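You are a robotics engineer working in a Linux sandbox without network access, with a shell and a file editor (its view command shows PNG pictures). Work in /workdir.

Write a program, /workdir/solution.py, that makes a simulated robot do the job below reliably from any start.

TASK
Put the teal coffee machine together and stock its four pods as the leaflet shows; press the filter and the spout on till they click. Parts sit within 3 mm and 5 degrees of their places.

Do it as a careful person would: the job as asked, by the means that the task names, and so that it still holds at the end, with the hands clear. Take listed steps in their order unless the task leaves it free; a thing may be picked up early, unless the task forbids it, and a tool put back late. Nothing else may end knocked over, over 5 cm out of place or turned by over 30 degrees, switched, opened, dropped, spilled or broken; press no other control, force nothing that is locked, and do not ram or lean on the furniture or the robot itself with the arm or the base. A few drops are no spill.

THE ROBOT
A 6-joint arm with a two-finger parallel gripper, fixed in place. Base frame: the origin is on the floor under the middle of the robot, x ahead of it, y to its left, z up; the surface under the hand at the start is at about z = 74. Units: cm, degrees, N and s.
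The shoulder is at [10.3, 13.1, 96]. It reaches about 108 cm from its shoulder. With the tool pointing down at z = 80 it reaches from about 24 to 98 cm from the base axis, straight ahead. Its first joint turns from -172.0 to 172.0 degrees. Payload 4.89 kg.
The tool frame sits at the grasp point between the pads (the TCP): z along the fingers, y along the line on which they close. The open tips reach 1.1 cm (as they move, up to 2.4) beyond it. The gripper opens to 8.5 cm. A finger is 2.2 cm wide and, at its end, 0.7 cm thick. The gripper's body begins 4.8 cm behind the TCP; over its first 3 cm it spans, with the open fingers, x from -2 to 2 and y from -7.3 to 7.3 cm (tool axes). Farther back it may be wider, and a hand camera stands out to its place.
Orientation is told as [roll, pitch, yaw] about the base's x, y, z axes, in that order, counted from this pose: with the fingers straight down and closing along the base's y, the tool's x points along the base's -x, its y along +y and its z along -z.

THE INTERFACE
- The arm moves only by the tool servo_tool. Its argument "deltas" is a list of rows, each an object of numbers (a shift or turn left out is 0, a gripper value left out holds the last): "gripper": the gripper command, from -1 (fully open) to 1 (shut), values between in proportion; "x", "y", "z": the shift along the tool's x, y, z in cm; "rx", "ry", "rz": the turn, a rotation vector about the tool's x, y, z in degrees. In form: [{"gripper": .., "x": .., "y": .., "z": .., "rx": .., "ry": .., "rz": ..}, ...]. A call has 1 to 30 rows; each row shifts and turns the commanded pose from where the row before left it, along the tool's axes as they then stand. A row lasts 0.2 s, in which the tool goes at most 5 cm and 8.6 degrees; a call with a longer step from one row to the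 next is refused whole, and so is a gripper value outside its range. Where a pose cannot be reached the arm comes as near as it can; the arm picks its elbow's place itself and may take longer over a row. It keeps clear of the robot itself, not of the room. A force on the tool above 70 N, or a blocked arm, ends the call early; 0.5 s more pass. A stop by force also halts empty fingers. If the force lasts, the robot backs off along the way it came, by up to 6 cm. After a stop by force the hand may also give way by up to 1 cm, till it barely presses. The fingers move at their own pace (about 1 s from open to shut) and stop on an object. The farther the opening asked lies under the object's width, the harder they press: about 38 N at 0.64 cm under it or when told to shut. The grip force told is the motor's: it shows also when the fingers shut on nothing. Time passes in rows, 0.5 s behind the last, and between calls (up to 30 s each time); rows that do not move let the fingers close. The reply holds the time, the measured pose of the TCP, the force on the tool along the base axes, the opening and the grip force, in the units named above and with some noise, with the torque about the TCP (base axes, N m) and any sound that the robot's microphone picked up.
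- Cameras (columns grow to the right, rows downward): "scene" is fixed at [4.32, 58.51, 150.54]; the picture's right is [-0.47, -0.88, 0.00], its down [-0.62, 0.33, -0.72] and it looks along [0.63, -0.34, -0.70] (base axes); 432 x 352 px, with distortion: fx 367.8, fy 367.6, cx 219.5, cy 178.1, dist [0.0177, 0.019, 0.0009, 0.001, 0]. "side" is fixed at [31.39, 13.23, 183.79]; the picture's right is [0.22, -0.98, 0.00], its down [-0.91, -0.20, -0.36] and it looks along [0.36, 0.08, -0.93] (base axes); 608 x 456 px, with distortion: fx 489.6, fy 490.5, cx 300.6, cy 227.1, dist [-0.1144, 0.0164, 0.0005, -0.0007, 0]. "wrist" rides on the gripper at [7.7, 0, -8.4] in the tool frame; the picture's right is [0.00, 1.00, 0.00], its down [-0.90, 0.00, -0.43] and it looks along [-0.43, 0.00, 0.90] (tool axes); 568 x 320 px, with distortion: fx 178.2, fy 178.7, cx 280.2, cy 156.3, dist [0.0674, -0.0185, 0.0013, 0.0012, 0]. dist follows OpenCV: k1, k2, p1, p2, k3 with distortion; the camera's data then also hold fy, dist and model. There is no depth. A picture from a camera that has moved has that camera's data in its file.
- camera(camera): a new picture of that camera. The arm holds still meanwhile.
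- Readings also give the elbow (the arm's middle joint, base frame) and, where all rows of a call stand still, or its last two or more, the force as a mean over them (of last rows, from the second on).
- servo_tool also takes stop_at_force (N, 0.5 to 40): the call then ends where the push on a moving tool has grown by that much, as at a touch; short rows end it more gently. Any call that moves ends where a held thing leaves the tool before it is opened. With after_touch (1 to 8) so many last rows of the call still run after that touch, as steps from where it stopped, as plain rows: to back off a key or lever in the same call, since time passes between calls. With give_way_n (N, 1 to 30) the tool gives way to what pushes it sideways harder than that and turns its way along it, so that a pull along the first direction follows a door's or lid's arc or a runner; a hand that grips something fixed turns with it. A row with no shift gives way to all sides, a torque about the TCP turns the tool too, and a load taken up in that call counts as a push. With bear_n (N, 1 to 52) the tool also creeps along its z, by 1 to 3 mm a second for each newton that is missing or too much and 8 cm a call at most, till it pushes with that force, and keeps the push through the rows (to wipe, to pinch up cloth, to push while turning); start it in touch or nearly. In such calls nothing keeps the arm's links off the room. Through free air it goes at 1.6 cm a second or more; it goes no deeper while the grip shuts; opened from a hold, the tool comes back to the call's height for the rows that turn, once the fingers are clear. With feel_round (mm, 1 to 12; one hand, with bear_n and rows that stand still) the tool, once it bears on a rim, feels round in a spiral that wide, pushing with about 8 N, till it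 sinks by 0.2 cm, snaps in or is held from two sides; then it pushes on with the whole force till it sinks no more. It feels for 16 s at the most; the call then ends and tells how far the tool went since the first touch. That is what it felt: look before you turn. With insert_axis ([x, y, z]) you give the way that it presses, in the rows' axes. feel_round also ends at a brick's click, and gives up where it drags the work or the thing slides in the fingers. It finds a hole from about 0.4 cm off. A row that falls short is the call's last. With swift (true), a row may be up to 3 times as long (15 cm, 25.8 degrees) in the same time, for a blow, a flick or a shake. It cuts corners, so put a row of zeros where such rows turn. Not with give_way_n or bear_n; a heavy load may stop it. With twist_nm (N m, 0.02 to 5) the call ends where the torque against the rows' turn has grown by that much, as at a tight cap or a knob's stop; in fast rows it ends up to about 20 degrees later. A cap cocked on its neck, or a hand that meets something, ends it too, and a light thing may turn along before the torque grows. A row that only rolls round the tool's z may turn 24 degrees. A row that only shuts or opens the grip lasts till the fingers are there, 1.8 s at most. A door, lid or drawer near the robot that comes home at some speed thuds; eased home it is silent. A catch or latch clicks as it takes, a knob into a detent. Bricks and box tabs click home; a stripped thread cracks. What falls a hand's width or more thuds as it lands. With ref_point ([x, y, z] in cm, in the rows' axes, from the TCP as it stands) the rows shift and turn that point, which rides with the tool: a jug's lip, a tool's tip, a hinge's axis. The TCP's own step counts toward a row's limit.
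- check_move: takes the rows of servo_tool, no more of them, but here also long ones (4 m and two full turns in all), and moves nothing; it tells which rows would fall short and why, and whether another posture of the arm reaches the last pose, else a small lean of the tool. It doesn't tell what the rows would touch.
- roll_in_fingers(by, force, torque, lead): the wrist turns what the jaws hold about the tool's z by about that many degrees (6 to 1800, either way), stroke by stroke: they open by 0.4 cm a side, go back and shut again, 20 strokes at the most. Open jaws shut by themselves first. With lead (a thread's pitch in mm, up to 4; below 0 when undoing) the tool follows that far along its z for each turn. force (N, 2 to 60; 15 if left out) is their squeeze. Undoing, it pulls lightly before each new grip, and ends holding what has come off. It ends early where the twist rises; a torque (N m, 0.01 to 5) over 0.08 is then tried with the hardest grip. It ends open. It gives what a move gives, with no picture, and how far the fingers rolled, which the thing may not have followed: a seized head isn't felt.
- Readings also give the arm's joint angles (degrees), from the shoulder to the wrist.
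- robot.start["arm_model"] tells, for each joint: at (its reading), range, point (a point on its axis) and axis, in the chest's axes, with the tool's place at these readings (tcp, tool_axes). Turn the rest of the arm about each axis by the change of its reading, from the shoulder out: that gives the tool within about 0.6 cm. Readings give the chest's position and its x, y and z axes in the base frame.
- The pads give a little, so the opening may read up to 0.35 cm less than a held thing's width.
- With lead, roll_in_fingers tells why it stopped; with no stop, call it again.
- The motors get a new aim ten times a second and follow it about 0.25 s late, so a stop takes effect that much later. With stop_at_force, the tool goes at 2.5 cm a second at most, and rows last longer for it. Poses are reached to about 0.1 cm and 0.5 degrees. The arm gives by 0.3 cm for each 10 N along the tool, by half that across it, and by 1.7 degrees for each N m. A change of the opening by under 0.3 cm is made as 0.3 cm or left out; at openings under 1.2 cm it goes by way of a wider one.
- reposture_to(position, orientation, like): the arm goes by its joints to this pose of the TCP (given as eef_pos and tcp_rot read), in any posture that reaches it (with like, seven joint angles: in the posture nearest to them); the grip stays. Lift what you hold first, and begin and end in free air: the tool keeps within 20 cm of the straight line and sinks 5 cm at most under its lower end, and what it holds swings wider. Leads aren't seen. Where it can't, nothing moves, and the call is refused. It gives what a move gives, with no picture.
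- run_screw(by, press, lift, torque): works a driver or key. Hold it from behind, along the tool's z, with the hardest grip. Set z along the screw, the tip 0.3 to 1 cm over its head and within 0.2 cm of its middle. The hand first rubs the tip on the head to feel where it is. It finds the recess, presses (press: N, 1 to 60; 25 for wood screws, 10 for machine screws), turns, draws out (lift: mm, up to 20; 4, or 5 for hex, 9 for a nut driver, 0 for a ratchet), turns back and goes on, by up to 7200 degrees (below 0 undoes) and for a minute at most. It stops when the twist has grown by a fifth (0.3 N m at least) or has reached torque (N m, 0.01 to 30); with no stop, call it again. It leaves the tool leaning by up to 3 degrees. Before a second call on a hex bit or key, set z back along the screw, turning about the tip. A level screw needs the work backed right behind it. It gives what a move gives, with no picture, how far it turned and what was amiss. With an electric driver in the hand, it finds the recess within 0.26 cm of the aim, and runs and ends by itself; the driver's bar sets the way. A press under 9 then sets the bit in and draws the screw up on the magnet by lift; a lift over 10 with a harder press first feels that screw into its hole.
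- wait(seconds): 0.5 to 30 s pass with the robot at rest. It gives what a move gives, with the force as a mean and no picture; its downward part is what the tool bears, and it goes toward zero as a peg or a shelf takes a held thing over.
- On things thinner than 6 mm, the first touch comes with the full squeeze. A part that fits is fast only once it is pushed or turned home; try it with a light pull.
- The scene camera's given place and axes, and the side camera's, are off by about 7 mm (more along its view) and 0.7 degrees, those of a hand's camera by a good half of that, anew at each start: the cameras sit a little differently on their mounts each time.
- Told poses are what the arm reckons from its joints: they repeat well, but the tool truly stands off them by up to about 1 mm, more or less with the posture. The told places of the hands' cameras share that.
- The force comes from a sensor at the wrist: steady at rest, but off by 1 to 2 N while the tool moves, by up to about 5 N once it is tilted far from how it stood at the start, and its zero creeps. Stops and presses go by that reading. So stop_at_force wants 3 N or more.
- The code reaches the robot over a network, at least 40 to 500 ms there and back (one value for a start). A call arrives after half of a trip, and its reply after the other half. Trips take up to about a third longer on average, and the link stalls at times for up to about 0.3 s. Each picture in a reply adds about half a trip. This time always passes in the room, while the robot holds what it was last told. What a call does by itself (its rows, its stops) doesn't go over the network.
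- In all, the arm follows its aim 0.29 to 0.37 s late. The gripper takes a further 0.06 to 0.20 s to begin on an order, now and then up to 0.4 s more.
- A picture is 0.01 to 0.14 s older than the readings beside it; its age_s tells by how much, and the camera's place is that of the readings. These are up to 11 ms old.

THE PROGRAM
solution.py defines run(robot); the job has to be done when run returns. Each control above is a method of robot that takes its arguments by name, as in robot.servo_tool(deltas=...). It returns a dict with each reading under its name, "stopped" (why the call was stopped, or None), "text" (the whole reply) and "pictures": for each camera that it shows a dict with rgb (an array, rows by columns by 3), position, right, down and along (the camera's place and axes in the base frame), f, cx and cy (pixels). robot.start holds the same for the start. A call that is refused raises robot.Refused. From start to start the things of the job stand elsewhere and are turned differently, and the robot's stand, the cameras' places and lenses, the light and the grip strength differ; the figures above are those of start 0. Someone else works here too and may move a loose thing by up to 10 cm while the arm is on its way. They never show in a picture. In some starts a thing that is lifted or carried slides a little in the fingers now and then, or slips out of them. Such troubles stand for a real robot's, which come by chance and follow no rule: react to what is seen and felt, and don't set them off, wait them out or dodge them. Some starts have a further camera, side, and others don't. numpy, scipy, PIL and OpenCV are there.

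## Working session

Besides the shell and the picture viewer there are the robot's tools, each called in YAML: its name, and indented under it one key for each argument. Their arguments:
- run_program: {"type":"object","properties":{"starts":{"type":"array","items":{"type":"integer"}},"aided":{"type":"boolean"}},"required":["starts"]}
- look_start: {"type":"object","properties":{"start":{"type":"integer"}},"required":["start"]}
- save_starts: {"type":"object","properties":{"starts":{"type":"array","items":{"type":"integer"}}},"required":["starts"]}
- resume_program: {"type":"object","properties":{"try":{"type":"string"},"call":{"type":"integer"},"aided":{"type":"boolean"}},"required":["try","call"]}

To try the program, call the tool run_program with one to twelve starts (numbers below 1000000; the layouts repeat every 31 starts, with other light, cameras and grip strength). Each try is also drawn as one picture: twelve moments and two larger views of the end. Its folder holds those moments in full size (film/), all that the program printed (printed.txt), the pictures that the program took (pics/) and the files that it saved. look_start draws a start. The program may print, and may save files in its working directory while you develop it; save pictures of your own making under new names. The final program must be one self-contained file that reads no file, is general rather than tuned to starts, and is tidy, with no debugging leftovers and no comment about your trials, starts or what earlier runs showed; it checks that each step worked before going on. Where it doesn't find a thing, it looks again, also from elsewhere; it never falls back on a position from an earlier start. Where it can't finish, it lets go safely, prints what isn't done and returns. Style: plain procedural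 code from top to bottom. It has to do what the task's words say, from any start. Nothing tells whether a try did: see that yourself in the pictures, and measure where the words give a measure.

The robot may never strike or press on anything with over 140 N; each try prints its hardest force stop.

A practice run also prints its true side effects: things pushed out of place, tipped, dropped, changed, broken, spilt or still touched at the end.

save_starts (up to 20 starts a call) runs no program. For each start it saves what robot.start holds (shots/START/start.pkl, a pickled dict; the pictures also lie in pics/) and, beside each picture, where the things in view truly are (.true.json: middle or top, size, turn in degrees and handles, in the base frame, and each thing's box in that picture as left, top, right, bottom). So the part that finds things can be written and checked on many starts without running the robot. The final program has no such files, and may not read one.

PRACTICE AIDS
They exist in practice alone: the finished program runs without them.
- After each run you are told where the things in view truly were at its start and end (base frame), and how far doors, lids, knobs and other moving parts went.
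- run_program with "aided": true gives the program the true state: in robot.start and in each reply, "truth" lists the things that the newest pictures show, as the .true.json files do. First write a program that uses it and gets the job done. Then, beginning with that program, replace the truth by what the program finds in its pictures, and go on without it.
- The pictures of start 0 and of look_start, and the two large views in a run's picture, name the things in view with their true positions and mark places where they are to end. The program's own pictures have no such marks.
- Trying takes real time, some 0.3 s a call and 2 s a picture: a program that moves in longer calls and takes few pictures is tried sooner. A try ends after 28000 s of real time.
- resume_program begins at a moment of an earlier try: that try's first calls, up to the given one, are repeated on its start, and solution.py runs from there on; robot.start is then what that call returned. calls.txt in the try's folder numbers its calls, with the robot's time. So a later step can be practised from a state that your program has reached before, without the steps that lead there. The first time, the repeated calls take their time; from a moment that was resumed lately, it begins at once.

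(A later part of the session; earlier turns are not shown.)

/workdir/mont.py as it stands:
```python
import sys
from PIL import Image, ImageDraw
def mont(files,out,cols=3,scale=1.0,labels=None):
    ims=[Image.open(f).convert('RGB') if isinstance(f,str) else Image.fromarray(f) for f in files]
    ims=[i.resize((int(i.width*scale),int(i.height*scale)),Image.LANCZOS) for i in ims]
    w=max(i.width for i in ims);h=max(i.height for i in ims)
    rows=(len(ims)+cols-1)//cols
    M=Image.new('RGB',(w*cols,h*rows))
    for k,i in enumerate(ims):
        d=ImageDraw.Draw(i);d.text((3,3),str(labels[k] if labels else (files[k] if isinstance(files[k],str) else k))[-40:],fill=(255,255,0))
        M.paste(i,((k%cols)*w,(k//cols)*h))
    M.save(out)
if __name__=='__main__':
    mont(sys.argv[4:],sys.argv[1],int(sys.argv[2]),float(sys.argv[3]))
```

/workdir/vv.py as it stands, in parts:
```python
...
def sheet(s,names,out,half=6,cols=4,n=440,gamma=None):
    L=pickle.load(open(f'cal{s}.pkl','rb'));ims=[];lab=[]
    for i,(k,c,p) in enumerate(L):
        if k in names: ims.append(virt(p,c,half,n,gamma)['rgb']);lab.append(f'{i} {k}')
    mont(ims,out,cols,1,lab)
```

View /workdir/v/b.png

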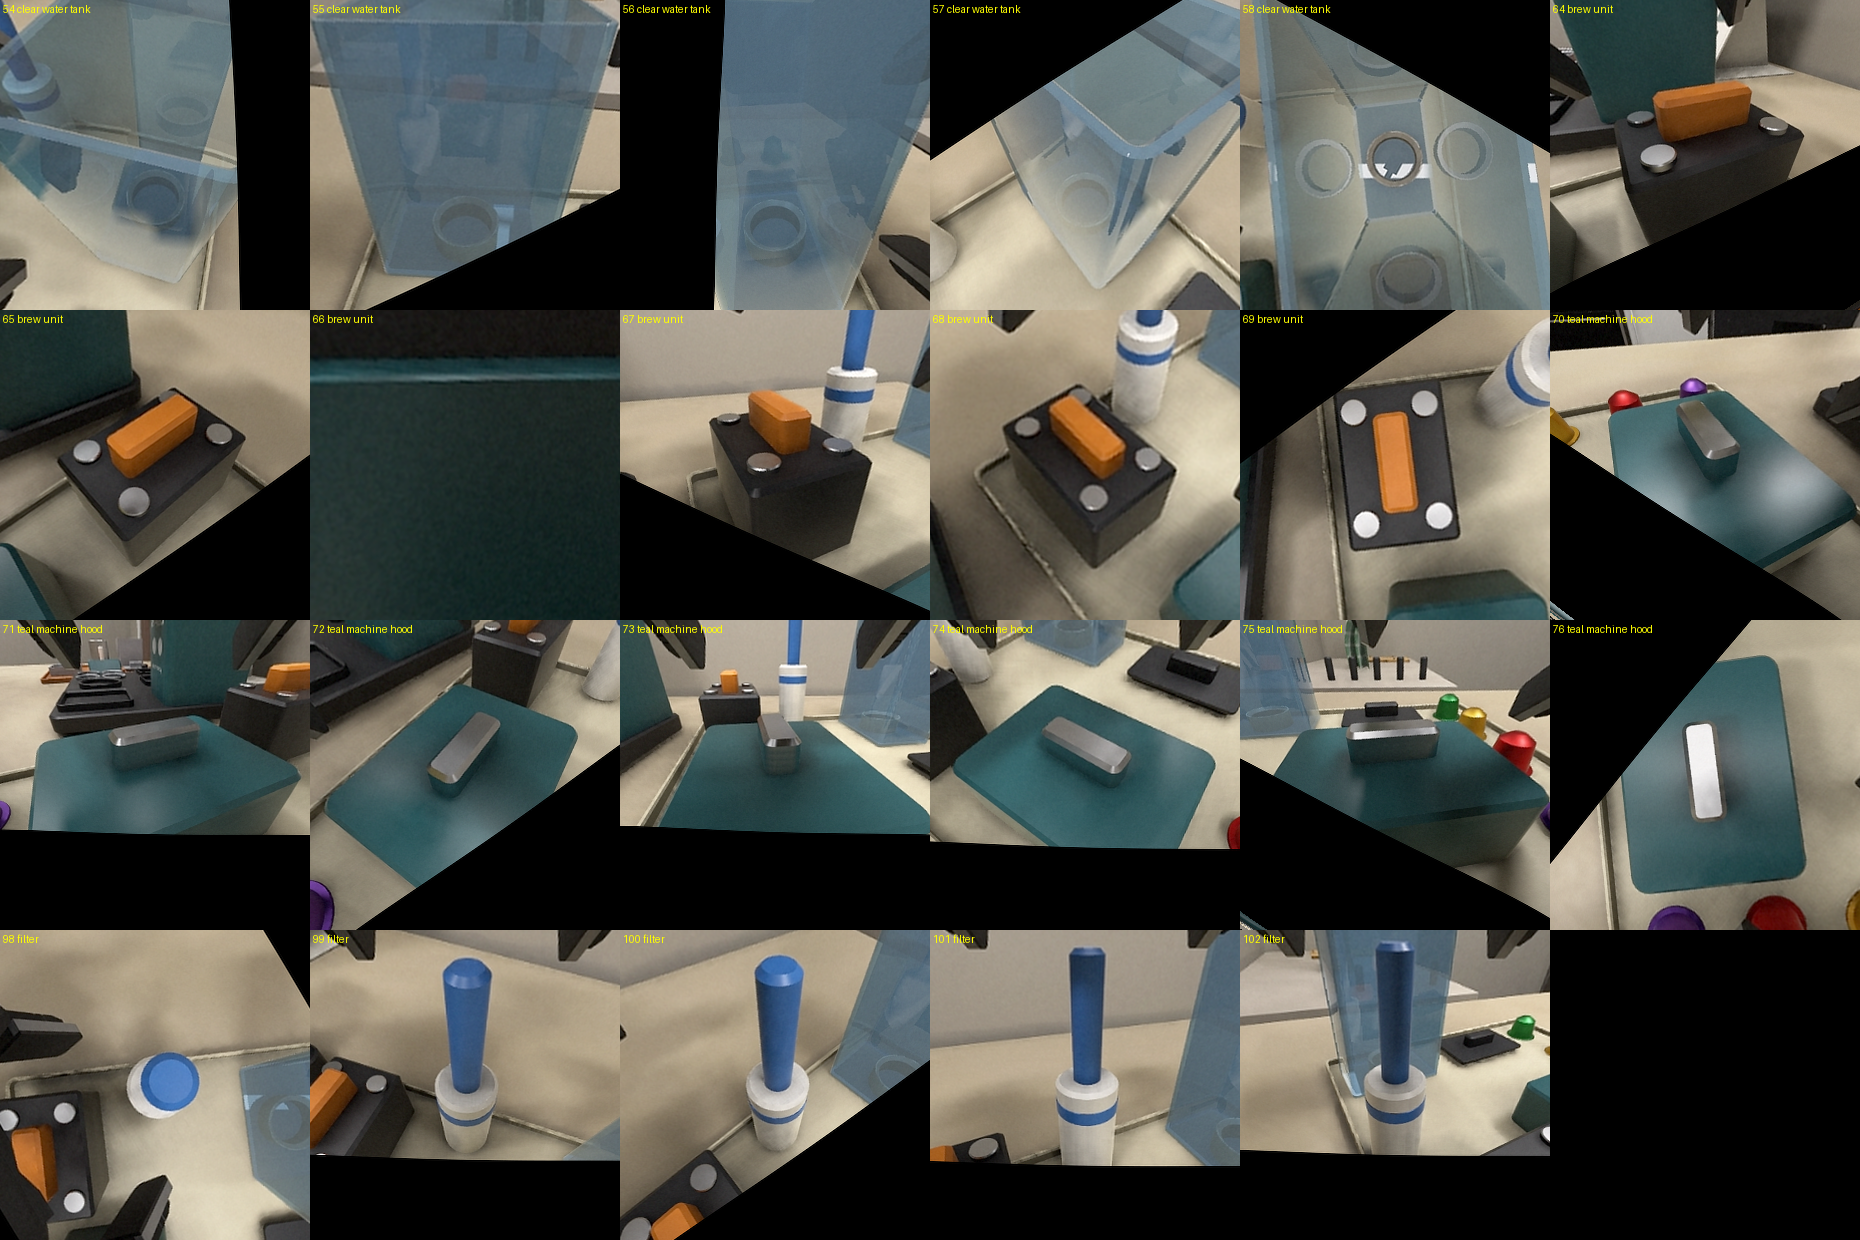

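```bash
cd /workdir && ls && cat src/00_head.py src/10_geom.py
```

```text
P30.pkl
__pycache__
ba.py
cal3.pkl
cal30.pkl
devlib.py
dimfit.py
f1.py
f2.py
f3.py
kin.py
leaf.py
mach30.pkl
mont.py
ortho.py
pics
runs
shots
solution.py
src
start0
tour3.pkl
tour30.pkl
tourplan.py
util.py
v
vv.py
"""Assemble the teal coffee machine and stock its pods, as its leaflet shows.

Every part has a small geometric model.  The hand camera finds the parts by
matching those models' outlines and colours, a planner picks a grasp that the
arm can use both where the part lies and where it belongs (setting the part
down in between where no single grasp will do), and each part is seated by
feel and then checked in a new picture.  Units: cm, degrees, N.
"""
from functools import lru_cache
from types import SimpleNamespace

import cv2
import numpy as np
from scipy.spatial import ConvexHull
from scipy.spatial.transform import Rotation

# ---------------------------------------------------------------- geometry

X, Y, Z = np.eye(3)


def unit(v):
    v = np.asarray(v, float)
    return v / (np.linalg.norm(v, axis=-1, keepdims=True) + 1e-12)


def turn(axis, degrees):
    return Rotation.from_rotvec(np.radians(degrees) * np.asarray(axis, float)).as_matrix()


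def pose(position=(0, 0, 0), rotation=np.eye(3)):
    """4 x 4 transform(s) from position(s) and rotation matrices."""
    position, rotation = np.asarray(position, float), np.asarray(rotation, float)
    out = np.zeros(np.broadcast_shapes(position.shape[:-1], rotation.shape[:-2]) + (4, 4))
    out[..., :3, :3], out[..., :3, 3], out[..., 3, 3] = rotation, position, 1
    return out


def inverse(T):
    back = np.swapaxes(T[..., :3, :3], -1, -2)
    return pose(-(back @ T[..., :3, 3:])[..., 0], back)


def apply(T, points):
    return np.asarray(points, float) @ T[:3, :3].T + T[:3, 3]


def shifted(T, by):
    out = np.array(T)
    out[..., :3, 3] += by
    return out


def nudged(T, step, pivot=(0, 0, 0)):
    """T shifted by step[:3] and turned by step[3:] about its own point pivot."""
    spin = Rotation.from_rotvec(np.radians(step[3:6])).as_matrix()
    centre = apply(T, pivot)
    return pose(centre + step[:3] + spin @ (T[:3, 3] - centre), spin @ T[:3, :3])


def angle_between(A, B):
    trace = (A[..., :3, :3] * B[..., :3, :3]).sum((-1, -2))
    return np.degrees(np.arccos(np.clip((trace - 1) / 2, -1, 1)))


def tilt_of(T):
    return np.degrees(np.arccos(np.clip(T[2, 2], -1, 1)))


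def outline(hx, hy, r, z, at=(0, 0)):
    """Corners of a rounded rectangle with half sides hx, hy (a circle if both equal r)."""
    r = max(min(r, hx, hy), 0.02)
    steps = 8 if r > 0.6 else 3
    points = []
    for quarter, (sx, sy) in enumerate([(1, 1), (-1, 1), (-1, -1), (1, -1)]):
        a = (quarter + np.arange(steps + 1) / steps) * np.pi / 2
        points.append(np.c_[at[0] + sx * (hx - r) + r * np.cos(a),
                            at[1] + sy * (hy - r) + r * np.sin(a), np.full(steps + 1, z)])
    return np.concatenate(points)


def block(hx, hy, r, z0, z1, bevel=0.0, at=(0, 0), taper=0.0, foot=0.0):
    """Corners of an upright convex block, bevelled at its top and its foot."""
    levels = {(foot, z0), (0.0, z0 + foot), (taper, z1 - bevel), (taper + bevel, z1)}
    return np.concatenate([outline(hx - d, hy - d, r - d, z, at) for d, z in sorted(levels)])


def post(r, z0, z1, bevel=0.0, **more):
    return block(r, r, r, z0, z1, bevel, **more)


def ring(r, z, at=(0, 0)):
    return outline(r, r, r, z, at)


def solid_of(corners):
    """A convex solid: its corners, face planes and a ball around it."""
    planes = np.unique(ConvexHull(corners).equations.round(5), axis=0)
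    centre = (corners.min(0) + corners.max(0)) / 2
    return SimpleNamespace(corners=corners, planes=planes, centre=centre,
                           radius=np.linalg.norm(corners - centre, axis=1).max())


def creases(corners):
    """The edges of a convex solid, each as its two ends and its two face normals."""
    hull = ConvexHull(corners)
    normals = hull.equations[:, :3]
    return [(*corners[np.delete(face, k)], normals[i], normals[j])
            for i, face in enumerate(hull.simplices) for k, j in enumerate(hull.neighbors[i])
            if i < j and normals[i] @ normals[j] < 0.9999]


def edge_samples(blocks, lines, spacing):
    """Points along all edges, with their direction, face normals and share of length."""
    edges = [edge for corners in blocks for edge in creases(corners)]
    for line in lines:
        ends = np.roll(line, -1, 0) if len(line) > 2 else line[1:]
        edges += [(a, b, Z, -Z) for a, b in zip(line, ends)]
    rows = []
    for a, b, first, second in edges:
        length = np.linalg.norm(b - a)
        count = int(np.ceil(length / spacing - 0.01))
        rows += [np.r_[a + (b - a) * (k + 0.5) / count, (b - a) / length, first, second,
                       length / count] for k in range(count)]
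    rows = np.array(rows)
    return SimpleNamespace(at=rows[:, :3], along=rows[:, 3:6], first=rows[:, 6:9],
                           second=rows[:, 9:12], length=rows[:, 12])


def hidden_by(solid, eye, points):
    """Which points the solid hides from the eye (both in the solid's frame)."""
    rays = eye - points
    nearest = np.clip(((solid.centre - points) * rays).sum(1) / (rays * rays).sum(1), 0, 1)
    close = np.linalg.norm(points + nearest[:, None] * rays - solid.centre, axis=1) < solid.radius
    out = np.zeros(len(points), bool)
    if close.any():
        height = points[close] @ solid.planes[:, :3].T + solid.planes[:, 3] + 0.02
        climb = rays[close] @ solid.planes[:, :3].T + 1e-12
        crossing = -height / climb
        enter = np.where(climb < 0, crossing, 0).max(1)
        leave = np.where(climb > 0, crossing, 1).min(1)
        out[close] = np.maximum(enter, 0) < np.minimum(leave, 1)
    return out
```

```bash
cd /workdir && cat util.py vv.py kin.py devlib.py
```

```text
import json,pickle,glob,os
import numpy as np, cv2
from PIL import Image
def load_pic(path):
    path=path.replace('.png','').replace('.json','')
    d=json.load(open(path+'.json'))
    for k in ('position','right','down','along','dist'): d[k]=np.array(d[k],float)
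    d['rgb']=np.array(Image.open(path+'.png').convert('RGB'))
    return d
def Kof(p): return np.array([[p['f'],0,p['cx']],[0,p.get('fy',p['f']),p['cy']],[0,0,1.]])
def Rof(p): return np.array([p['right'],p['down'],p['along']],float)
def project(p,X):
    X=np.asarray(X,float); c=(X-p['position'])@Rof(p).T
    x=c[...,0]/c[...,2];y=c[...,1]/c[...,2];r2=x*x+y*y
    k1,k2,p1,p2,k3=p['dist']
    s=1+r2*(k1+r2*(k2+r2*k3))
    xd=x*s+2*p1*x*y+p2*(r2+2*x*x);yd=y*s+p1*(r2+2*y*y)+2*p2*x*y
    return np.stack([p['f']*xd+p['cx'],p.get('fy',p['f'])*yd+p['cy']],-1)
def ray(p,uv):
    uv=np.asarray(uv,float).reshape(-1,1,2)
    n=cv2.undistortPointsIter(uv,Kof(p),p['dist'],None,None,(3,50,1e-9)).reshape(-1,2)
    d=np.c_[n,np.ones(len(n))]@Rof(p)
    return d/np.linalg.norm(d,axis=1,keepdims=True)
def onz(p,uv,z):
    d=ray(p,uv);t=(z-p['position'][2])/d[:,2]
    return p['position']+d*t[:,None]
def tri(obs):
    A=np.zeros((3,3));b=np.zeros(3)
    for p,uv in obs:
        d=ray(p,uv)[0];M=np.eye(3)-np.outer(d,d);A+=M;b+=M@p['position']
    return np.linalg.solve(A,b)
def truth(s):
    T={}
    for c in ['scene','side','wrist']:
        f=f'/workdir/shots/{s}/pics/000_{c}.true.json'
        if os.path.exists(f):
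            for t in json.load(open(f))['things']: T[t['name']]=t
    return T
from util import *
from mont import mont
def virt(p,c,half=6,n=440,gamma=None):
    d=c-p['position'];D=np.linalg.norm(d);a=d/D
    r=np.cross(a,[0,0,1.]) if abs(a[2])<.97 else np.cross(a,[.7,.7,0])
    r/=np.linalg.norm(r);dn=np.cross(a,r);f=n/2/half*D
    v=dict(position=p['position'],right=r,down=dn,along=a,f=f,fy=f,cx=n/2,cy=n/2,dist=np.zeros(5))
    U,V=np.meshgrid((np.arange(n)-n/2)/f,(np.arange(n)-n/2)/f)
    uv=project(p,p['position']+a+U[...,None]*r+V[...,None]*dn).astype(np.float32)
    im=cv2.remap(p['rgb'],uv[...,0],uv[...,1],cv2.INTER_LANCZOS4)
    if gamma: im=(255*(im/255.)**gamma).astype(np.uint8)
    v['rgb']=im;return v
def sheet(s,names,out,half=6,cols=4,n=440,gamma=None):
    L=pickle.load(open(f'cal{s}.pkl','rb'));ims=[];lab=[]
    for i,(k,c,p) in enumerate(L):
        if k in names: ims.append(virt(p,c,half,n,gamma)['rgb']);lab.append(f'{i} {k}')
    mont(ims,out,cols,1,lab)
import numpy as np
from scipy.spatial.transform import Rotation as Rot
UP=np.array([0,0,1.])
BASE=np.array([6.0,0,96.0]);L1,L2,SIDE,W5,W6=42.5,39.2,13.4,10.0,24.2
QMIN=np.radians([-165,-90,8,-60,12,-170]);QMAX=np.radians([165,108,158,268,165,170])
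def fk(q):
    q=np.asarray(q,float);o=np.zeros_like(q[...,0])
    er=np.stack([np.cos(q[...,0]),np.sin(q[...,0]),o],-1);el=np.cross(UP,er)
    def d(a): return er*np.sin(a)[...,None]+UP*np.cos(a)[...,None]
    E=BASE+L1*d(q[...,1]);W=E+L2*d(q[...,1]+q[...,2]);phi=q[...,1]+q[...,2]-q[...,3]
    a5=d(phi+np.pi/2)
    tz=-d(phi)*np.sin(q[...,4:5])+el*np.cos(q[...,4:5])
    tx=-a5*np.cos(q[...,5:6])-np.cross(tz,a5)*np.sin(q[...,5:6])
    P5=W+SIDE*el+W5*a5
    return P5+W6*tz,np.stack([tx,np.cross(tz,tx),tz],-1),(E,W,el,a5,P5)
def ik(p,R):
    tz=R[...,2];P5=p-W6*tz-BASE
    rho=np.hypot(P5[...,0],P5[...,1])
    q1=np.arctan2(P5[...,1],P5[...,0])-np.arcsin(np.minimum(SIDE/rho,1))
    er=np.stack([np.cos(q1),np.sin(q1),0*q1],-1);el=np.cross(UP,er)
    a5=np.cross(tz,el);a5/=np.linalg.norm(a5,axis=-1,keepdims=True)+1e-12
    q5=np.arccos(np.clip((tz*el).sum(-1),-1,1))
    W=P5-W5*a5;r=(W*er).sum(-1);h=W[...,2]
    q3=np.arccos(np.clip((r*r+h*h-L1*L1-L2*L2)/(2*L1*L2),-1,1))
    q2=np.arctan2(r,h)-np.arctan2(L2*np.sin(q3),L1+L2*np.cos(q3))
    phi=np.arctan2(-a5[...,2],(a5*er).sum(-1))
    tx=R[...,0]
    q6=np.arctan2(-(tx*np.cross(tz,a5)).sum(-1),-(tx*a5).sum(-1))
    q=np.stack([q1,q2,q3,q2+q3-phi,q5,q6],-1)
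    return q,((q>QMIN)&(q<QMAX)).all(-1)
def tip(w): return 1.1+np.sqrt(5.75**2-(w/2-0.57)**2)-4.4
def chain(a,b,r,n): return np.c_[np.linspace(a,b,n),np.full(n,r)]
def hand_balls(w):
    t,h=tip(w),w/2;B=[]
    k=np.interp(w,[0,8.5],[0.8,0.0])
    knee=np.array([3.06+3.17*np.cos(k-0.12),-8.35+3.17*np.sin(k-0.12)])
    for s in (-1,1):
        for x in (-0.75,0,0.75): B.append(chain([x,s*(h+.37),t-.35],[x,s*(h+.37),t-3.6],.38,6))
        for x in (-0.7,0.7):
            B.append(chain([x,s*(h+0.9),t-3.2],[x,s*(h+2.4),t-5.0],.7,3))
            B.append(chain([x,s*(h+2.5),t-5.9],[x,s*knee[0],knee[1]],.75,4))
        for x in (-1.3,0,1.3): B.append(chain([x,s*(h+.75),t-4.45],[x,s*1.6,-7.4],.7,4))
        B.append([[0,s*4.4,-8.2,1.3],[0,s*1.3,-7.0,2.1]])
    B+= [chain([0,0,-10.2],[0,0,-26],3.95,8),chain([4.5,0,-11.5],[6.5,0,-10.5],1.1,2),[[8.3,0,-9.7,2.4],[-4.3,0,-9.3,2.2],[-4.3,0,-11.7,2.2]]]
    return np.concatenate(B)
def arm_balls(q):
    _,_,(E,W,el,a5,P5)=fk(q)
    B=[E+(W-E)*t+.7*el for t in np.linspace(0.3,1,9)]+[W+el*t for t in (-2.5,4,7.5,10.5)]+[P5-a5*t for t in (3.3,6.6,10,12.5)]
    return np.stack(B,-2),np.full(len(B),4.3)
import numpy as np, pickle
from scipy.spatial.transform import Rotation as Rot
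R0=np.diag([-1.,1.,-1.])
def rot_of(rpy): return Rot.from_euler('xyz',rpy,degrees=True).as_matrix()@R0
def rpy_of(R): return Rot.from_matrix(R@R0).as_euler('xyz',degrees=True)
def down(yaw): return rot_of([0,0,yaw])
CAM=np.array([7.7,0,-8.4])
class Arm:
    def __init__(s,robot): s.r=robot; s.last=robot.start; s.log=[]
    @property
    def p(s): return np.array(s.last['eef_pos'],float)
    @property
    def R(s): return rot_of(s.last['tcp_rot'])
    def rows(s,p,R,step=4.0,ang=8.0,p0=None,R0_=None):
        p0=s.p if p0 is None else p0; Ra=s.R if R0_ is None else R0_
        rv=Rot.from_matrix(Ra.T@R).as_rotvec()
        n=int(max(1,np.ceil(np.linalg.norm(p-p0)/step),np.ceil(np.degrees(np.linalg.norm(rv))/ang)))
        out=[];Rc=Ra;dR=Rot.from_rotvec(rv/n).as_matrix()
        for i in range(n):
            d=Rc.T@((p-p0)/n);r=np.degrees(rv/n)
            out.append(dict(x=d[0],y=d[1],z=d[2],rx=r[0],ry=r[1],rz=r[2]));Rc=Rc@dR
        return [{k:float(v) for k,v in o.items()} for o in out]
    def servo(s,rows,**kw):
        s.last=s.r.servo_tool(deltas=rows,**kw)
        if s.last['stopped']: print('STOP',s.last['stopped'])
        return s.last
    def go(s,p,R=None,grip=None,step=4.0,**kw):
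        R=s.R if R is None else R
        rows=s.rows(np.array(p,float),R,step)
        if grip is not None: rows[0]['gripper']=grip
        for i in range(0,len(rows),30): 
            s.servo(rows[i:i+30],**kw)
            if s.last['stopped']: break
        return s.last
    def grip(s,g): return s.servo([{'gripper':g}])
    def pic(s,c='wrist'):
        r=s.r.camera(camera=c); return r['pictures'][c]
    def look(s,campos,along,yaw_hint=None,**kw):
        p,R=cam_pose(campos,along,yaw_hint); s.go(p,R,**kw); return s.pic()
    def show(s,t=''):
        l=s.last;print(t,l['clock'],l['eef_pos'],l['tcp_rot'],'F',l['force'],'M',l['moment'],'w',l['gripper_width'],l['finger_force'],'j',l['joint angles'])
def cam_pose(campos,along,yaw=None):
    a=np.array(along,float);a/=np.linalg.norm(a)
    if yaw is None: yaw=np.degrees(np.arctan2(a[1],a[0]))
    right=np.array([-np.sin(np.radians(yaw)),np.cos(np.radians(yaw)),0]);right-=a*(right@a);right/=np.linalg.norm(right)
    dn=np.cross(a,right)
    C=np.array([[0,1,0],[-.903,0,-.43],[-.43,0,.903]]);C/=np.linalg.norm(C,axis=1,keepdims=True)
    R=np.array([right,dn,a]).T@C
    return np.array(campos)-R@CAM,R
```

```bash
cd /workdir && cat dimfit.py f3.py tourplan.py solution.py
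```

```text
import pickle,sys
exec(open('/workdir/src/00_head.py').read()+open('/workdir/src/10_geom.py').read())
import util
from vv import virt
from mont import mont
from ba import gmask,corrected
def prof_search(p,uv,n,rng):
    img=p.setdefault('f32',cv2.GaussianBlur(p['rgb'].astype(np.float32),(0,0),0.5))
    s=np.arange(-rng-1,rng+1.01,0.25);t=np.c_[-n[:,1],n[:,0]];acc=0
    for o in (-1,0,1):
        q=(uv[:,None]+s[None,:,None]*n[:,None]+o*t[:,None]).astype(np.float32)
        acc=acc+cv2.remap(img,q[...,0],q[...,1],cv2.INTER_CUBIC)/3
    g=np.linalg.norm(acc[:,4:]-acc[:,:-4],axis=2);s=s[2:-2]
    pk=(g[:,1:-1]>g[:,:-2])&(g[:,1:-1]>=g[:,2:])
    sc=np.where(pk,np.sqrt(g[:,1:-1])*np.exp(-.5*(s[1:-1]/rng*1.5)**2),0);k=sc.argmax(1)+1;i=np.arange(len(k))
    a,b,c=g[i,k-1],g[i,k],g[i,k+1]
    return s[k]+.25*np.clip(.5*(a-c)/(a-2*b+c-1e-9),-1,1),np.where(sc.max(1)>0,b,0)
def elements(blocks,lines):
    V=np.concatenate(list(blocks)+list(lines));E=[];o=0
    for b in blocks:
        h=ConvexHull(b);N=h.equations[:,:3]
        for i,f in enumerate(h.simplices):
            for k,j in enumerate(h.neighbors[i]):
                if i<j and N[i]@N[j]<.9999: E.append((*(np.delete(f,k)+o),*N[i],*N[j]))
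        o+=len(b)
    for l in lines:
        for i in range(len(l) if len(l)>2 else 1): E.append((o+i,o+(i+1)%len(l),0,0,1,0,0,-1))
        o+=len(l)
    S=[]
    for e in E:
        n=int(np.ceil(np.linalg.norm(V[e[0]]-V[e[1]])/.3-.01))
        S+=[(*e,(k+.5)/n) for k in range(n)]
    return V,np.array(S)
def visible(p,T,V,S,sol,occ):
    a,b=V[S[:,0].astype(int)],V[S[:,1].astype(int)];P=a+(b-a)*S[:,8:]
    eye=apply(inverse(T),p['position']);v=eye-P
    ok=((v*S[:,2:5]).sum(1)*(v*S[:,5:8]).sum(1)<0)
    W=apply(T,P);d=W-p['position'];ok&=(d@p['along'])/np.linalg.norm(d,axis=1)>.5
    uv=util.project(p,W);ok&=(uv[:,0]>6)&(uv[:,0]<561)&(uv[:,1]>6)&(uv[:,1]<313)
    i=np.nonzero(ok)[0];i=i[GM[uv[i,1].astype(int),uv[i,0].astype(int)]>0]
    for s in sol: i=i[~hidden_by(s,eye,P[i])]
    for To,s in occ: i=i[~hidden_by(s,apply(inverse(To),p['position']),apply(inverse(To),W[i]))]
    return i
GM=gmask((320,568))
def dimfit(make,par,T,pics,occ=(),fixed=(),psig=(.5,.5,.001,.001,.001,3),rngs=(6,4,3,2,2,1.5,1.5),mount=False,maxd=25,sig=.15,show=None,half=6,ctr=None,quiet=False,nshow=6):
    names=[k for k in par if k not in fixed];x=np.r_[np.zeros(12),[par[k] for k in names]];x0=x.copy()
    sg=np.r_[psig,[.2]*3 if mount else [1e-5]*3,[.005]*3 if mount else [1e-7]*3,[sig]*len(names)]
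    def get(x): return nudged(T,x[:6]),make(SimpleNamespace(**{**par,**dict(zip(names,x[12:]))}))
    for rng in rngs:
        Tx,(B,Ln)=get(x);V,S=elements(B,Ln);sol=[solid_of(b) for b in B];obs=[]
        for p0 in pics:
            p=corrected(p0,x[6:12]);i=visible(p,Tx,V,S,sol,occ)
            s=S[i];a,b=V[s[:,0].astype(int)],V[s[:,1].astype(int)];W=apply(Tx,a+(b-a)*s[:,8:]);D=np.linalg.norm(W-p['position'],axis=1)
            k=D<maxd
            if k.sum()<10: continue
            s,a,b,W=s[k],a[k],b[k],W[k]
            uv=util.project(p,W);t=unit(util.project(p,W+.01*unit(b-a)@Tx[:3,:3].T)-uv);n=np.c_[t[:,1],-t[:,0]]
            off,g=prof_search(p,uv,n,rng);p0['f32']=p['f32']
            w=np.clip((g-2)/12,0,1)/(1+(off/(rng/3))**2)
            obs.append((p0,s,uv+off[:,None]*n,n,np.sqrt(w)))
        def res(x):
            Tx,(B,Ln)=get(x);V=apply(Tx,np.concatenate(list(B)+list(Ln)));out=[]
            for p0,s,tg,n,w in obs:
                a,b=V[s[:,0].astype(int)],V[s[:,1].astype(int)]
                out.append(((util.project(corrected(p0,x[6:12]),a+(b-a)*s[:,8:])-tg)*n).sum(1)*w/2)
            return np.concatenate(out+[(x-x0)/sg])
        r=res(x);J=np.stack([(res(x+np.eye(len(x))[k]*1e-4)-r)/1e-4 for k in range(len(x))],1)
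        H=np.linalg.inv(J.T@J);x=x-H@J.T@r
    Tx,(B,Ln)=get(x);sd=np.sqrt(np.diag(H))
    if not quiet:
        print('views',len(obs),'rms',round(2*r.std(),2),'pos',Tx[:3,3].round(3),'rpy',Rotation.from_matrix(Tx[:3,:3]).as_euler('xyz',degrees=True).round(2),*(['mount',x[6:9].round(3),np.degrees(x[9:12]).round(3)] if mount else []))
        print('   ',', '.join(f'{k}={v:.2f}'+('?' if e>.03 else '') for k,v,e in zip(names,x[12:],sd[12:])))
    if show is not None:
        V,S=elements(B,Ln);sol=[solid_of(b) for b in B];c=apply(Tx,(V.min(0)+V.max(0))/2 if ctr is None else ctr)
        def vis(o):
            u=util.project(o[0],c);d=c-o[0]['position']
            return -len(o[1])*(40<u[1]<220)*(60<u[0]<500)*(d@o[0]['along']>0)/np.linalg.norm(d)
        for o in sorted(obs,key=vis)[:nshow]:
            p=corrected(o[0],x[6:12]);v=virt(p,c,half,310,.7);s=o[1];a,b=V[s[:,0].astype(int)],V[s[:,1].astype(int)]
            W=apply(Tx,a+(b-a)*s[:,8:]);W=W[(W-v['position'])@v['along']>1]
            for u in util.project(v,W):
                if abs(u).max()<1000: cv2.circle(v['rgb'],tuple(int(q*16) for q in u),10,(255,255,0),-1,cv2.LINE_AA,4)
            show.append(v['rgb'])
    return Tx,{**par,**dict(zip(names,x[12:]))},x[6:12]
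def occluders(s,skip):
    out=[]
    for k,t in util.truth(s).items():
        if k==skip: continue
        h=np.array(t['size'])/2;T=pose([*t['centre'][:2],t['foot_top_z'][0]],turn(Z,t['yaw']))
        if s==30 and k=='drip tray': T=pose([41.5,39.6,74.4],turn(Z,-50))
        if 'coffee machine' in k: out+=[(T,solid_of(block(14.6,11.8,1,0,2))),(T,solid_of(block(4.1,5.3,.5,0,17,at=(10,6))))]
        else: out.append((T,solid_of(block(h[0],h[1],h[0] if h[0]==h[1] else .3,0,2*h[2]))))
    return out
def tpose(s,k):
    t=util.truth(s)[k];return pose([*t['centre'][:2],t['foot_top_z'][0]],turn(Z,t['yaw']))
from dimfit import *
P,TM=pickle.load(open('P30.pkl','rb'))
D={
'drip tray':(lambda p:([block(p.hx,p.hy,p.r,0,p.h,.03)],[outline(p.hx-p.w,p.hy-p.w,.15,p.h+.01)]),dict(hx=2.9,hy=3.8,r=.4,h=2.2,w=.25)),
'red float':(lambda p:([post(p.r,0,p.h,p.b)],[]),dict(r=.8,h=2.8,b=.25)),
'cup grid':(lambda p:([block(p.w,p.hy,.1,p.z0,p.h,.05,at=(s*p.x,0)) for s in (-1,1)]+[block(p.x-p.w,p.sw,.02,p.z0,p.sz,at=(0,s*y)) for s in (-1,1) for y in (p.y1,p.y2,p.y3,p.y4)],[]),dict(w=.2,hy=3.8,z0=.5,h=1.7,x=2.7,sw=.17,sz=.8,y1=1.2,y2=2,y3=2.8,y4=3.6)),
'grey pod box':(lambda p:([block(p.hx,p.hy,p.r,0,p.h,.03)],[outline(p.hx-p.w,p.hy-p.w,.15,p.h+.01)]),dict(hx=2.8,hy=4,r=.4,h=8,w=.25)),
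'grey box lid':(lambda p:([block(p.hx,p.hy,p.r,p.z0,p.z1,p.b),block(p.kx,p.ky,.4,p.z1,p.h,p.kb)],[]),dict(hx=2.8,hy=4,r=.4,z0=.5,z1=.9,b=.1,kx=.6,ky=1.8,h=2.3,kb=.2)),
'frother jug':(lambda p:([post(p.r,0,p.h,p.b,foot=.1)],[ring(p.ri,p.h+.01)]),dict(r=2.9,h=7.5,b=.05,ri=2.6)),
'frother whisk':(lambda p:([post(p.r,0,p.z1,.15),post(p.r2,p.z1,p.z2),post(p.r3,p.z2,p.h,p.b)],[]),dict(r=1.9,z1=.6,r2=.8,z2=1.6,r3=.7,h=6.2,b=.2)),
'round frother lid':(lambda p:([post(p.r,p.z0,p.z1,p.b),post(p.kr,p.z1,p.h,p.kb)],[]),dict(r=2.9,z0=.5,z1=.9,b=.1,kr=.9,h=2.4,kb=.2)),
'clear water tank':(lambda p:([block(p.hx,p.hy,p.r,0,p.h,.03)],[outline(p.hx-p.w,p.hy-p.w,.15,p.h+.01)]),dict(hx=2.9,hy=4.7,r=.4,h=14,w=.25)),
'black tank lid':(lambda p:([block(p.hx,p.hy,p.r,p.z0,p.z1,p.b),block(p.kx,p.ky,.4,p.z1,p.h,p.kb)],[]),dict(hx=2.9,hy=4.7,r=.4,z0=.5,z1=.9,b=.1,kx=.6,ky=1.8,h=2.3,kb=.2)),
'brew unit':(lambda p:([block(p.hx,p.hy,p.r,0,p.z1,p.b),block(p.kx,p.ky,.4,p.z1,p.h,p.kb)]+[post(p.br,p.z1,p.bz,at=(a*p.bx,b*p.by)) for a in (-1,1) for b in (-1,1)],[]),dict(hx=2.55,hy=3.75,r=.3,z1=5,b=.1,kx=.7,ky=2.1,h=6.6,kb=.2,br=.55,bz=5.2,bx=1.65,by=2.6)),
'teal machine hood':(lambda p:([block(p.hx,p.hy,p.r,0,p.z1,p.b),block(p.kx,p.ky,.4,p.z1,p.h,p.kb)],[]),dict(hx=4,hy=5.2,r=.7,z1=3.7,b=.15,kx=.65,ky=1.9,h=5.1,kb=.2)),
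'gold coffee pod':(lambda p:([post(p.r,0,p.z1),post(p.r2,p.z1,p.h,p.b,taper=p.t)],[]),dict(r=1.85,z1=.15,r2=1.5,h=2.8,b=.45,t=.3)),
}
D['green coffee pod']=D['gold coffee pod']
ims=[]
for k,(mk,par) in D.items():
    T=tpose(30,k)
    if k=='drip tray': T=pose([41.5,39.6,74.4],turn(Z,-50))
    print(k,end=': ')
    near=[p for p in P if np.linalg.norm(p['position']-T[:3,3])<24]
    dimfit(mk,par,T,near,occluders(30,k),rngs=(5,4,4,3,3,2,2,1.5),show=ims,nshow=2,half=9 if 'tank' in k else 3 if 'pod'==k[-3:] or 'float' in k else 6)
mk=lambda p:([post(p.r,0,p.z1,p.b1),post(p.r2,p.z1,p.h,p.b)],[])
print('filter',end=' ');dimfit(mk,dict(r=1.5,z1=6,b1=.2,r2=.8,h=13,b=.2),pose([98.2,16.3,74.4]),P[54:77]+P[98:103],occluders(30,''),rngs=(14,12,10,8,6,4,3,3,2,2),sig=.5,show=ims,nshow=2,half=8)
mont(ims,'v/b.png',6)
from util import *
from kin import *
from devlib import cam_pose
import sys
def rz(a): return Rot.from_euler('z',a,degrees=True).as_matrix()
def f(u,o=(0,0)): return (np.array(u)-o+.5)/1.5-.5
def world(s,extra):
    T=truth(s);B=[];tg={}
    for k,t in T.items():
        c=np.array(t['centre']);R=rz(t['yaw']);h=np.array(t['size'])/2
        if 'coffee machine' in k:
            B.append((c*[1,1,0]+[0,0,75.2],R,np.array([14.6,11.8,1.2])));B.append((c+R@[9.6,4.3,0],R,np.array([4.4,7.5,8.5])))
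            M=(c*[1,1,0],R)
        else: B.append((c,R,h));tg[k]=c
    B.append((np.array([60,0,64.]),np.eye(3),np.array([200,200,10.4])))
    for k,(c,h) in extra.items():
        if k=='leaf':
            BL,BR=c,h;ex=(BR-BL)/np.linalg.norm(BR-BL);ey=np.cross(UP,ex);up=ey*.5+UP*.866
            B.append(((BL+BR)/2+up*15,np.stack([ex,up,np.cross(ex,up)],1),np.array([22,16,1.5])))
            B.append(((BL+BR)/2+ey*30,np.stack([ex,ey,UP],1),np.array([200,10,100])))
            B.append(((BL+BR)/2+ey*20+UP*75,np.stack([ex,ey,UP],1),np.array([200,32,20])))
        else: B.append((np.array(c),np.eye(3),np.array(h)));tg[k]=np.array(c)
    return B,tg,M
def clear(q,B,w=8.5):
    P,R,_=fk(q);H=hand_balls(w);a,ar=arm_balls(q)
    C=np.concatenate([np.einsum('nij,kj->nki',R,H[:,:3])+P[:,None],a],1);r=np.r_[H[:,3],ar]
    best=np.full(len(q),99.)
    for c,Rb,h in B:
        d=np.abs((C-c)@Rb)-h
        best=np.minimum(best,(np.linalg.norm(np.maximum(d,0),axis=-1)+np.minimum(d.max(-1),0)-r).min(1))
    return best
def lerp(a,b):
    n=int(max(2,np.abs(a-b).max()/0.02));return np.linspace(a,b,n)
def lifted(q,B):
    P,R,_=fk(q);out=[q]
    for k in range(60):
        P=P+[0,0,.7]
        for j in range(10):
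            q2,ok=ik(P,R)
            if ok and q2[2]>np.radians(15): break
            P=P-0.3*np.r_[P[:2],0]/np.linalg.norm(P[:2])
        out.append(q2)
    return out
def path(a,b,B):
    A,Bb=lifted(a,B),lifted(b,B)
    for i in range(0,60,4):
        pts=np.concatenate([A[:i+1],lerp(A[i],Bb[i]),Bb[:i+1][::-1]])
        if clear(pts,B).min()>1.0: return pts
    return None
def views(c,B,azs,els,ds=np.arange(8,26,1.)):
    out=[]
    for az,el in zip(azs,els):
        cand=[]
        for d in ds:
          for da in (0,-15,15):
            v=np.array([np.cos(np.radians(az+da))*np.cos(np.radians(el)),np.sin(np.radians(az+da))*np.cos(np.radians(el)),-np.sin(np.radians(el))])
            for up in (0,10,20):
                for roll in ((0,180,40,-40,90,-90,140,-140)):
                    P,R=cam_pose(c-v*d,v,az+da+roll)
                    R=R@Rot.from_euler('y',-up,degrees=True).as_matrix();P=c-v*d-R@[7.7,0,-8.4]
                    q,ok=ik(P,R)
                    if ok and q[2]>np.radians(14) and R[2,2]<-0.4 and 35<np.degrees(q[4])<145: cand.append((d+abs(da)/15+up/15+2*(1+R[2,2]),q))
        if not cand: continue
        cand.sort(key=lambda t:t[0]);Q=np.array([x[1] for x in cand]);g=clear(Q,B)>1.5
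        if g.any(): out.append(Q[g][0])
    return out
def plan(s,extra,names):
    B,tg,M=world(s,extra);my=truth(s)['teal coffee machine']['yaw']
    for k,v in {'rings':(-9,-5,76),'jugring':(0.5,-5,76),'dripring':(9.5,-6,76),'tankring':(0,6,76),'boxring':(-10,6,76),'tower':(9.6,6,90),'peg':(9.6,-1,86)}.items(): tg[k]=M[0]+M[1]@v
    d=pickle.load(open(f'shots/{s}/start.pkl','rb'));q=np.radians(np.array(d['joint angles'])[[0,1,3,4,5,6]])
    out=[]
    for k,c in tg.items():
        if names and k not in names: continue
        V=views(c,B,my+np.array([90,90,0,180,45,135,-90]),[89,30,35,35,55,55,45])
        V.sort(key=lambda x:x[5])
        for v in V:
            p=path(q,v,B)
            if p is not None: out.append((k,c,p));q=v
        print(k,len(V),[round(float(np.linalg.norm(fk(v)[0]+fk(v)[1]@[7.7,0,-8.4]-c)),1) for v in V],flush=True)
    pickle.dump(out,open(f'tour{s}.pkl','wb'));print(len(out))
if __name__=='__main__':
    o=(912,0);a=load_pic('shots/30/pics/000_side');b=load_pic('shots/30/pics/000_scene')
    fil=tri([(a,f((1497,158),o)),(b,f((490,260)))]);sp=tri([(a,f((1276,416),o)),(b,f((233,247)))])
    BL,BR=onz(a,[f((1064,393),o),f((1305,270),o)],74.2);print(fil,sp,BL,BR)
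    plan(30,{'filter':([*fil[:2],81],[2,2,7]),'spout':([*sp[:2],76.5],[4.5,4.5,2.5]),'stand':([*onz(a,f((1243,415),o),77)[0][:2],76],[3,3,2]),'leaf':(BL,BR)},None)
    o=(912,684);o2=(0,684);a=load_pic('shots/3/pics/000_side');b=load_pic('shots/3/pics/000_scene')
    fil=tri([(a,f((1602,965),o)),(b,f((455,981),o2))]);sp=tri([(a,f((1230,986),o)),(b,f((246,898),o2))])
    BL,BR=onz(a,[f((1147,880),o),f((1380,930),o)],74.2);print(fil,sp,BL,BR)
    plan(3,{'filter':([*fil[:2],81],[2,2,7]),'spout':([*sp[:2],78],[4.5,4.5,2.5]),'leaf':(BL,BR)},['spout','filter','red float','purple coffee pod','peg','tower','cup grid'])
import sys; sys.path.insert(0,'/workdir')
from devlib import *
from kin import fk
def follow(A,Q):
    P,R,_=fk(Q);p,r=A.p,A.R;rows=[];i=0
    while i<len(P):
        j=i
        while j+1<len(P) and np.linalg.norm(P[j+1]-p)<3.5 and np.degrees(Rot.from_matrix(r.T@R[j+1]).magnitude())<7.5: j+=1
        rows+=A.rows(P[j],R[j],p0=p,R0_=r);p,r=P[j],R[j];i=j+1
    rows+=[{'x':0}]*2
    for i in range(0,len(rows),30): A.servo(rows[i:i+30])
def run(robot):
    A=Arm(robot);s=30 if abs(A.p[0]-51.76)<.1 else 3
    log=[]
    for k,c,Q in pickle.load(open(f'/workdir/tour{s}.pkl','rb')):
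        follow(A,Q);p=A.pic();P,R,_=fk(Q[-1])
        print(k,np.round(A.p-P,2),np.round(np.degrees(Rot.from_matrix(R.T@A.R).as_rotvec()),2),np.round(A.R.T@(p['position']-A.p),2))
        log.append((k,c,p,A.p,A.R,A.last['joint angles']))
    pickle.dump(log,open('tourlog.pkl','wb'))
```

```bash
cd /workdir && python3 - <<'E'
from vv import *
sheet(30,['filter','spout','stand'],'v/a.png',half=8,cols=5,n=360,gamma=0.8)
sheet(3,['filter','spout'],'v/b.png',half=8,cols=5,n=360,gamma=0.8)
E
```

```text
(no output)
```

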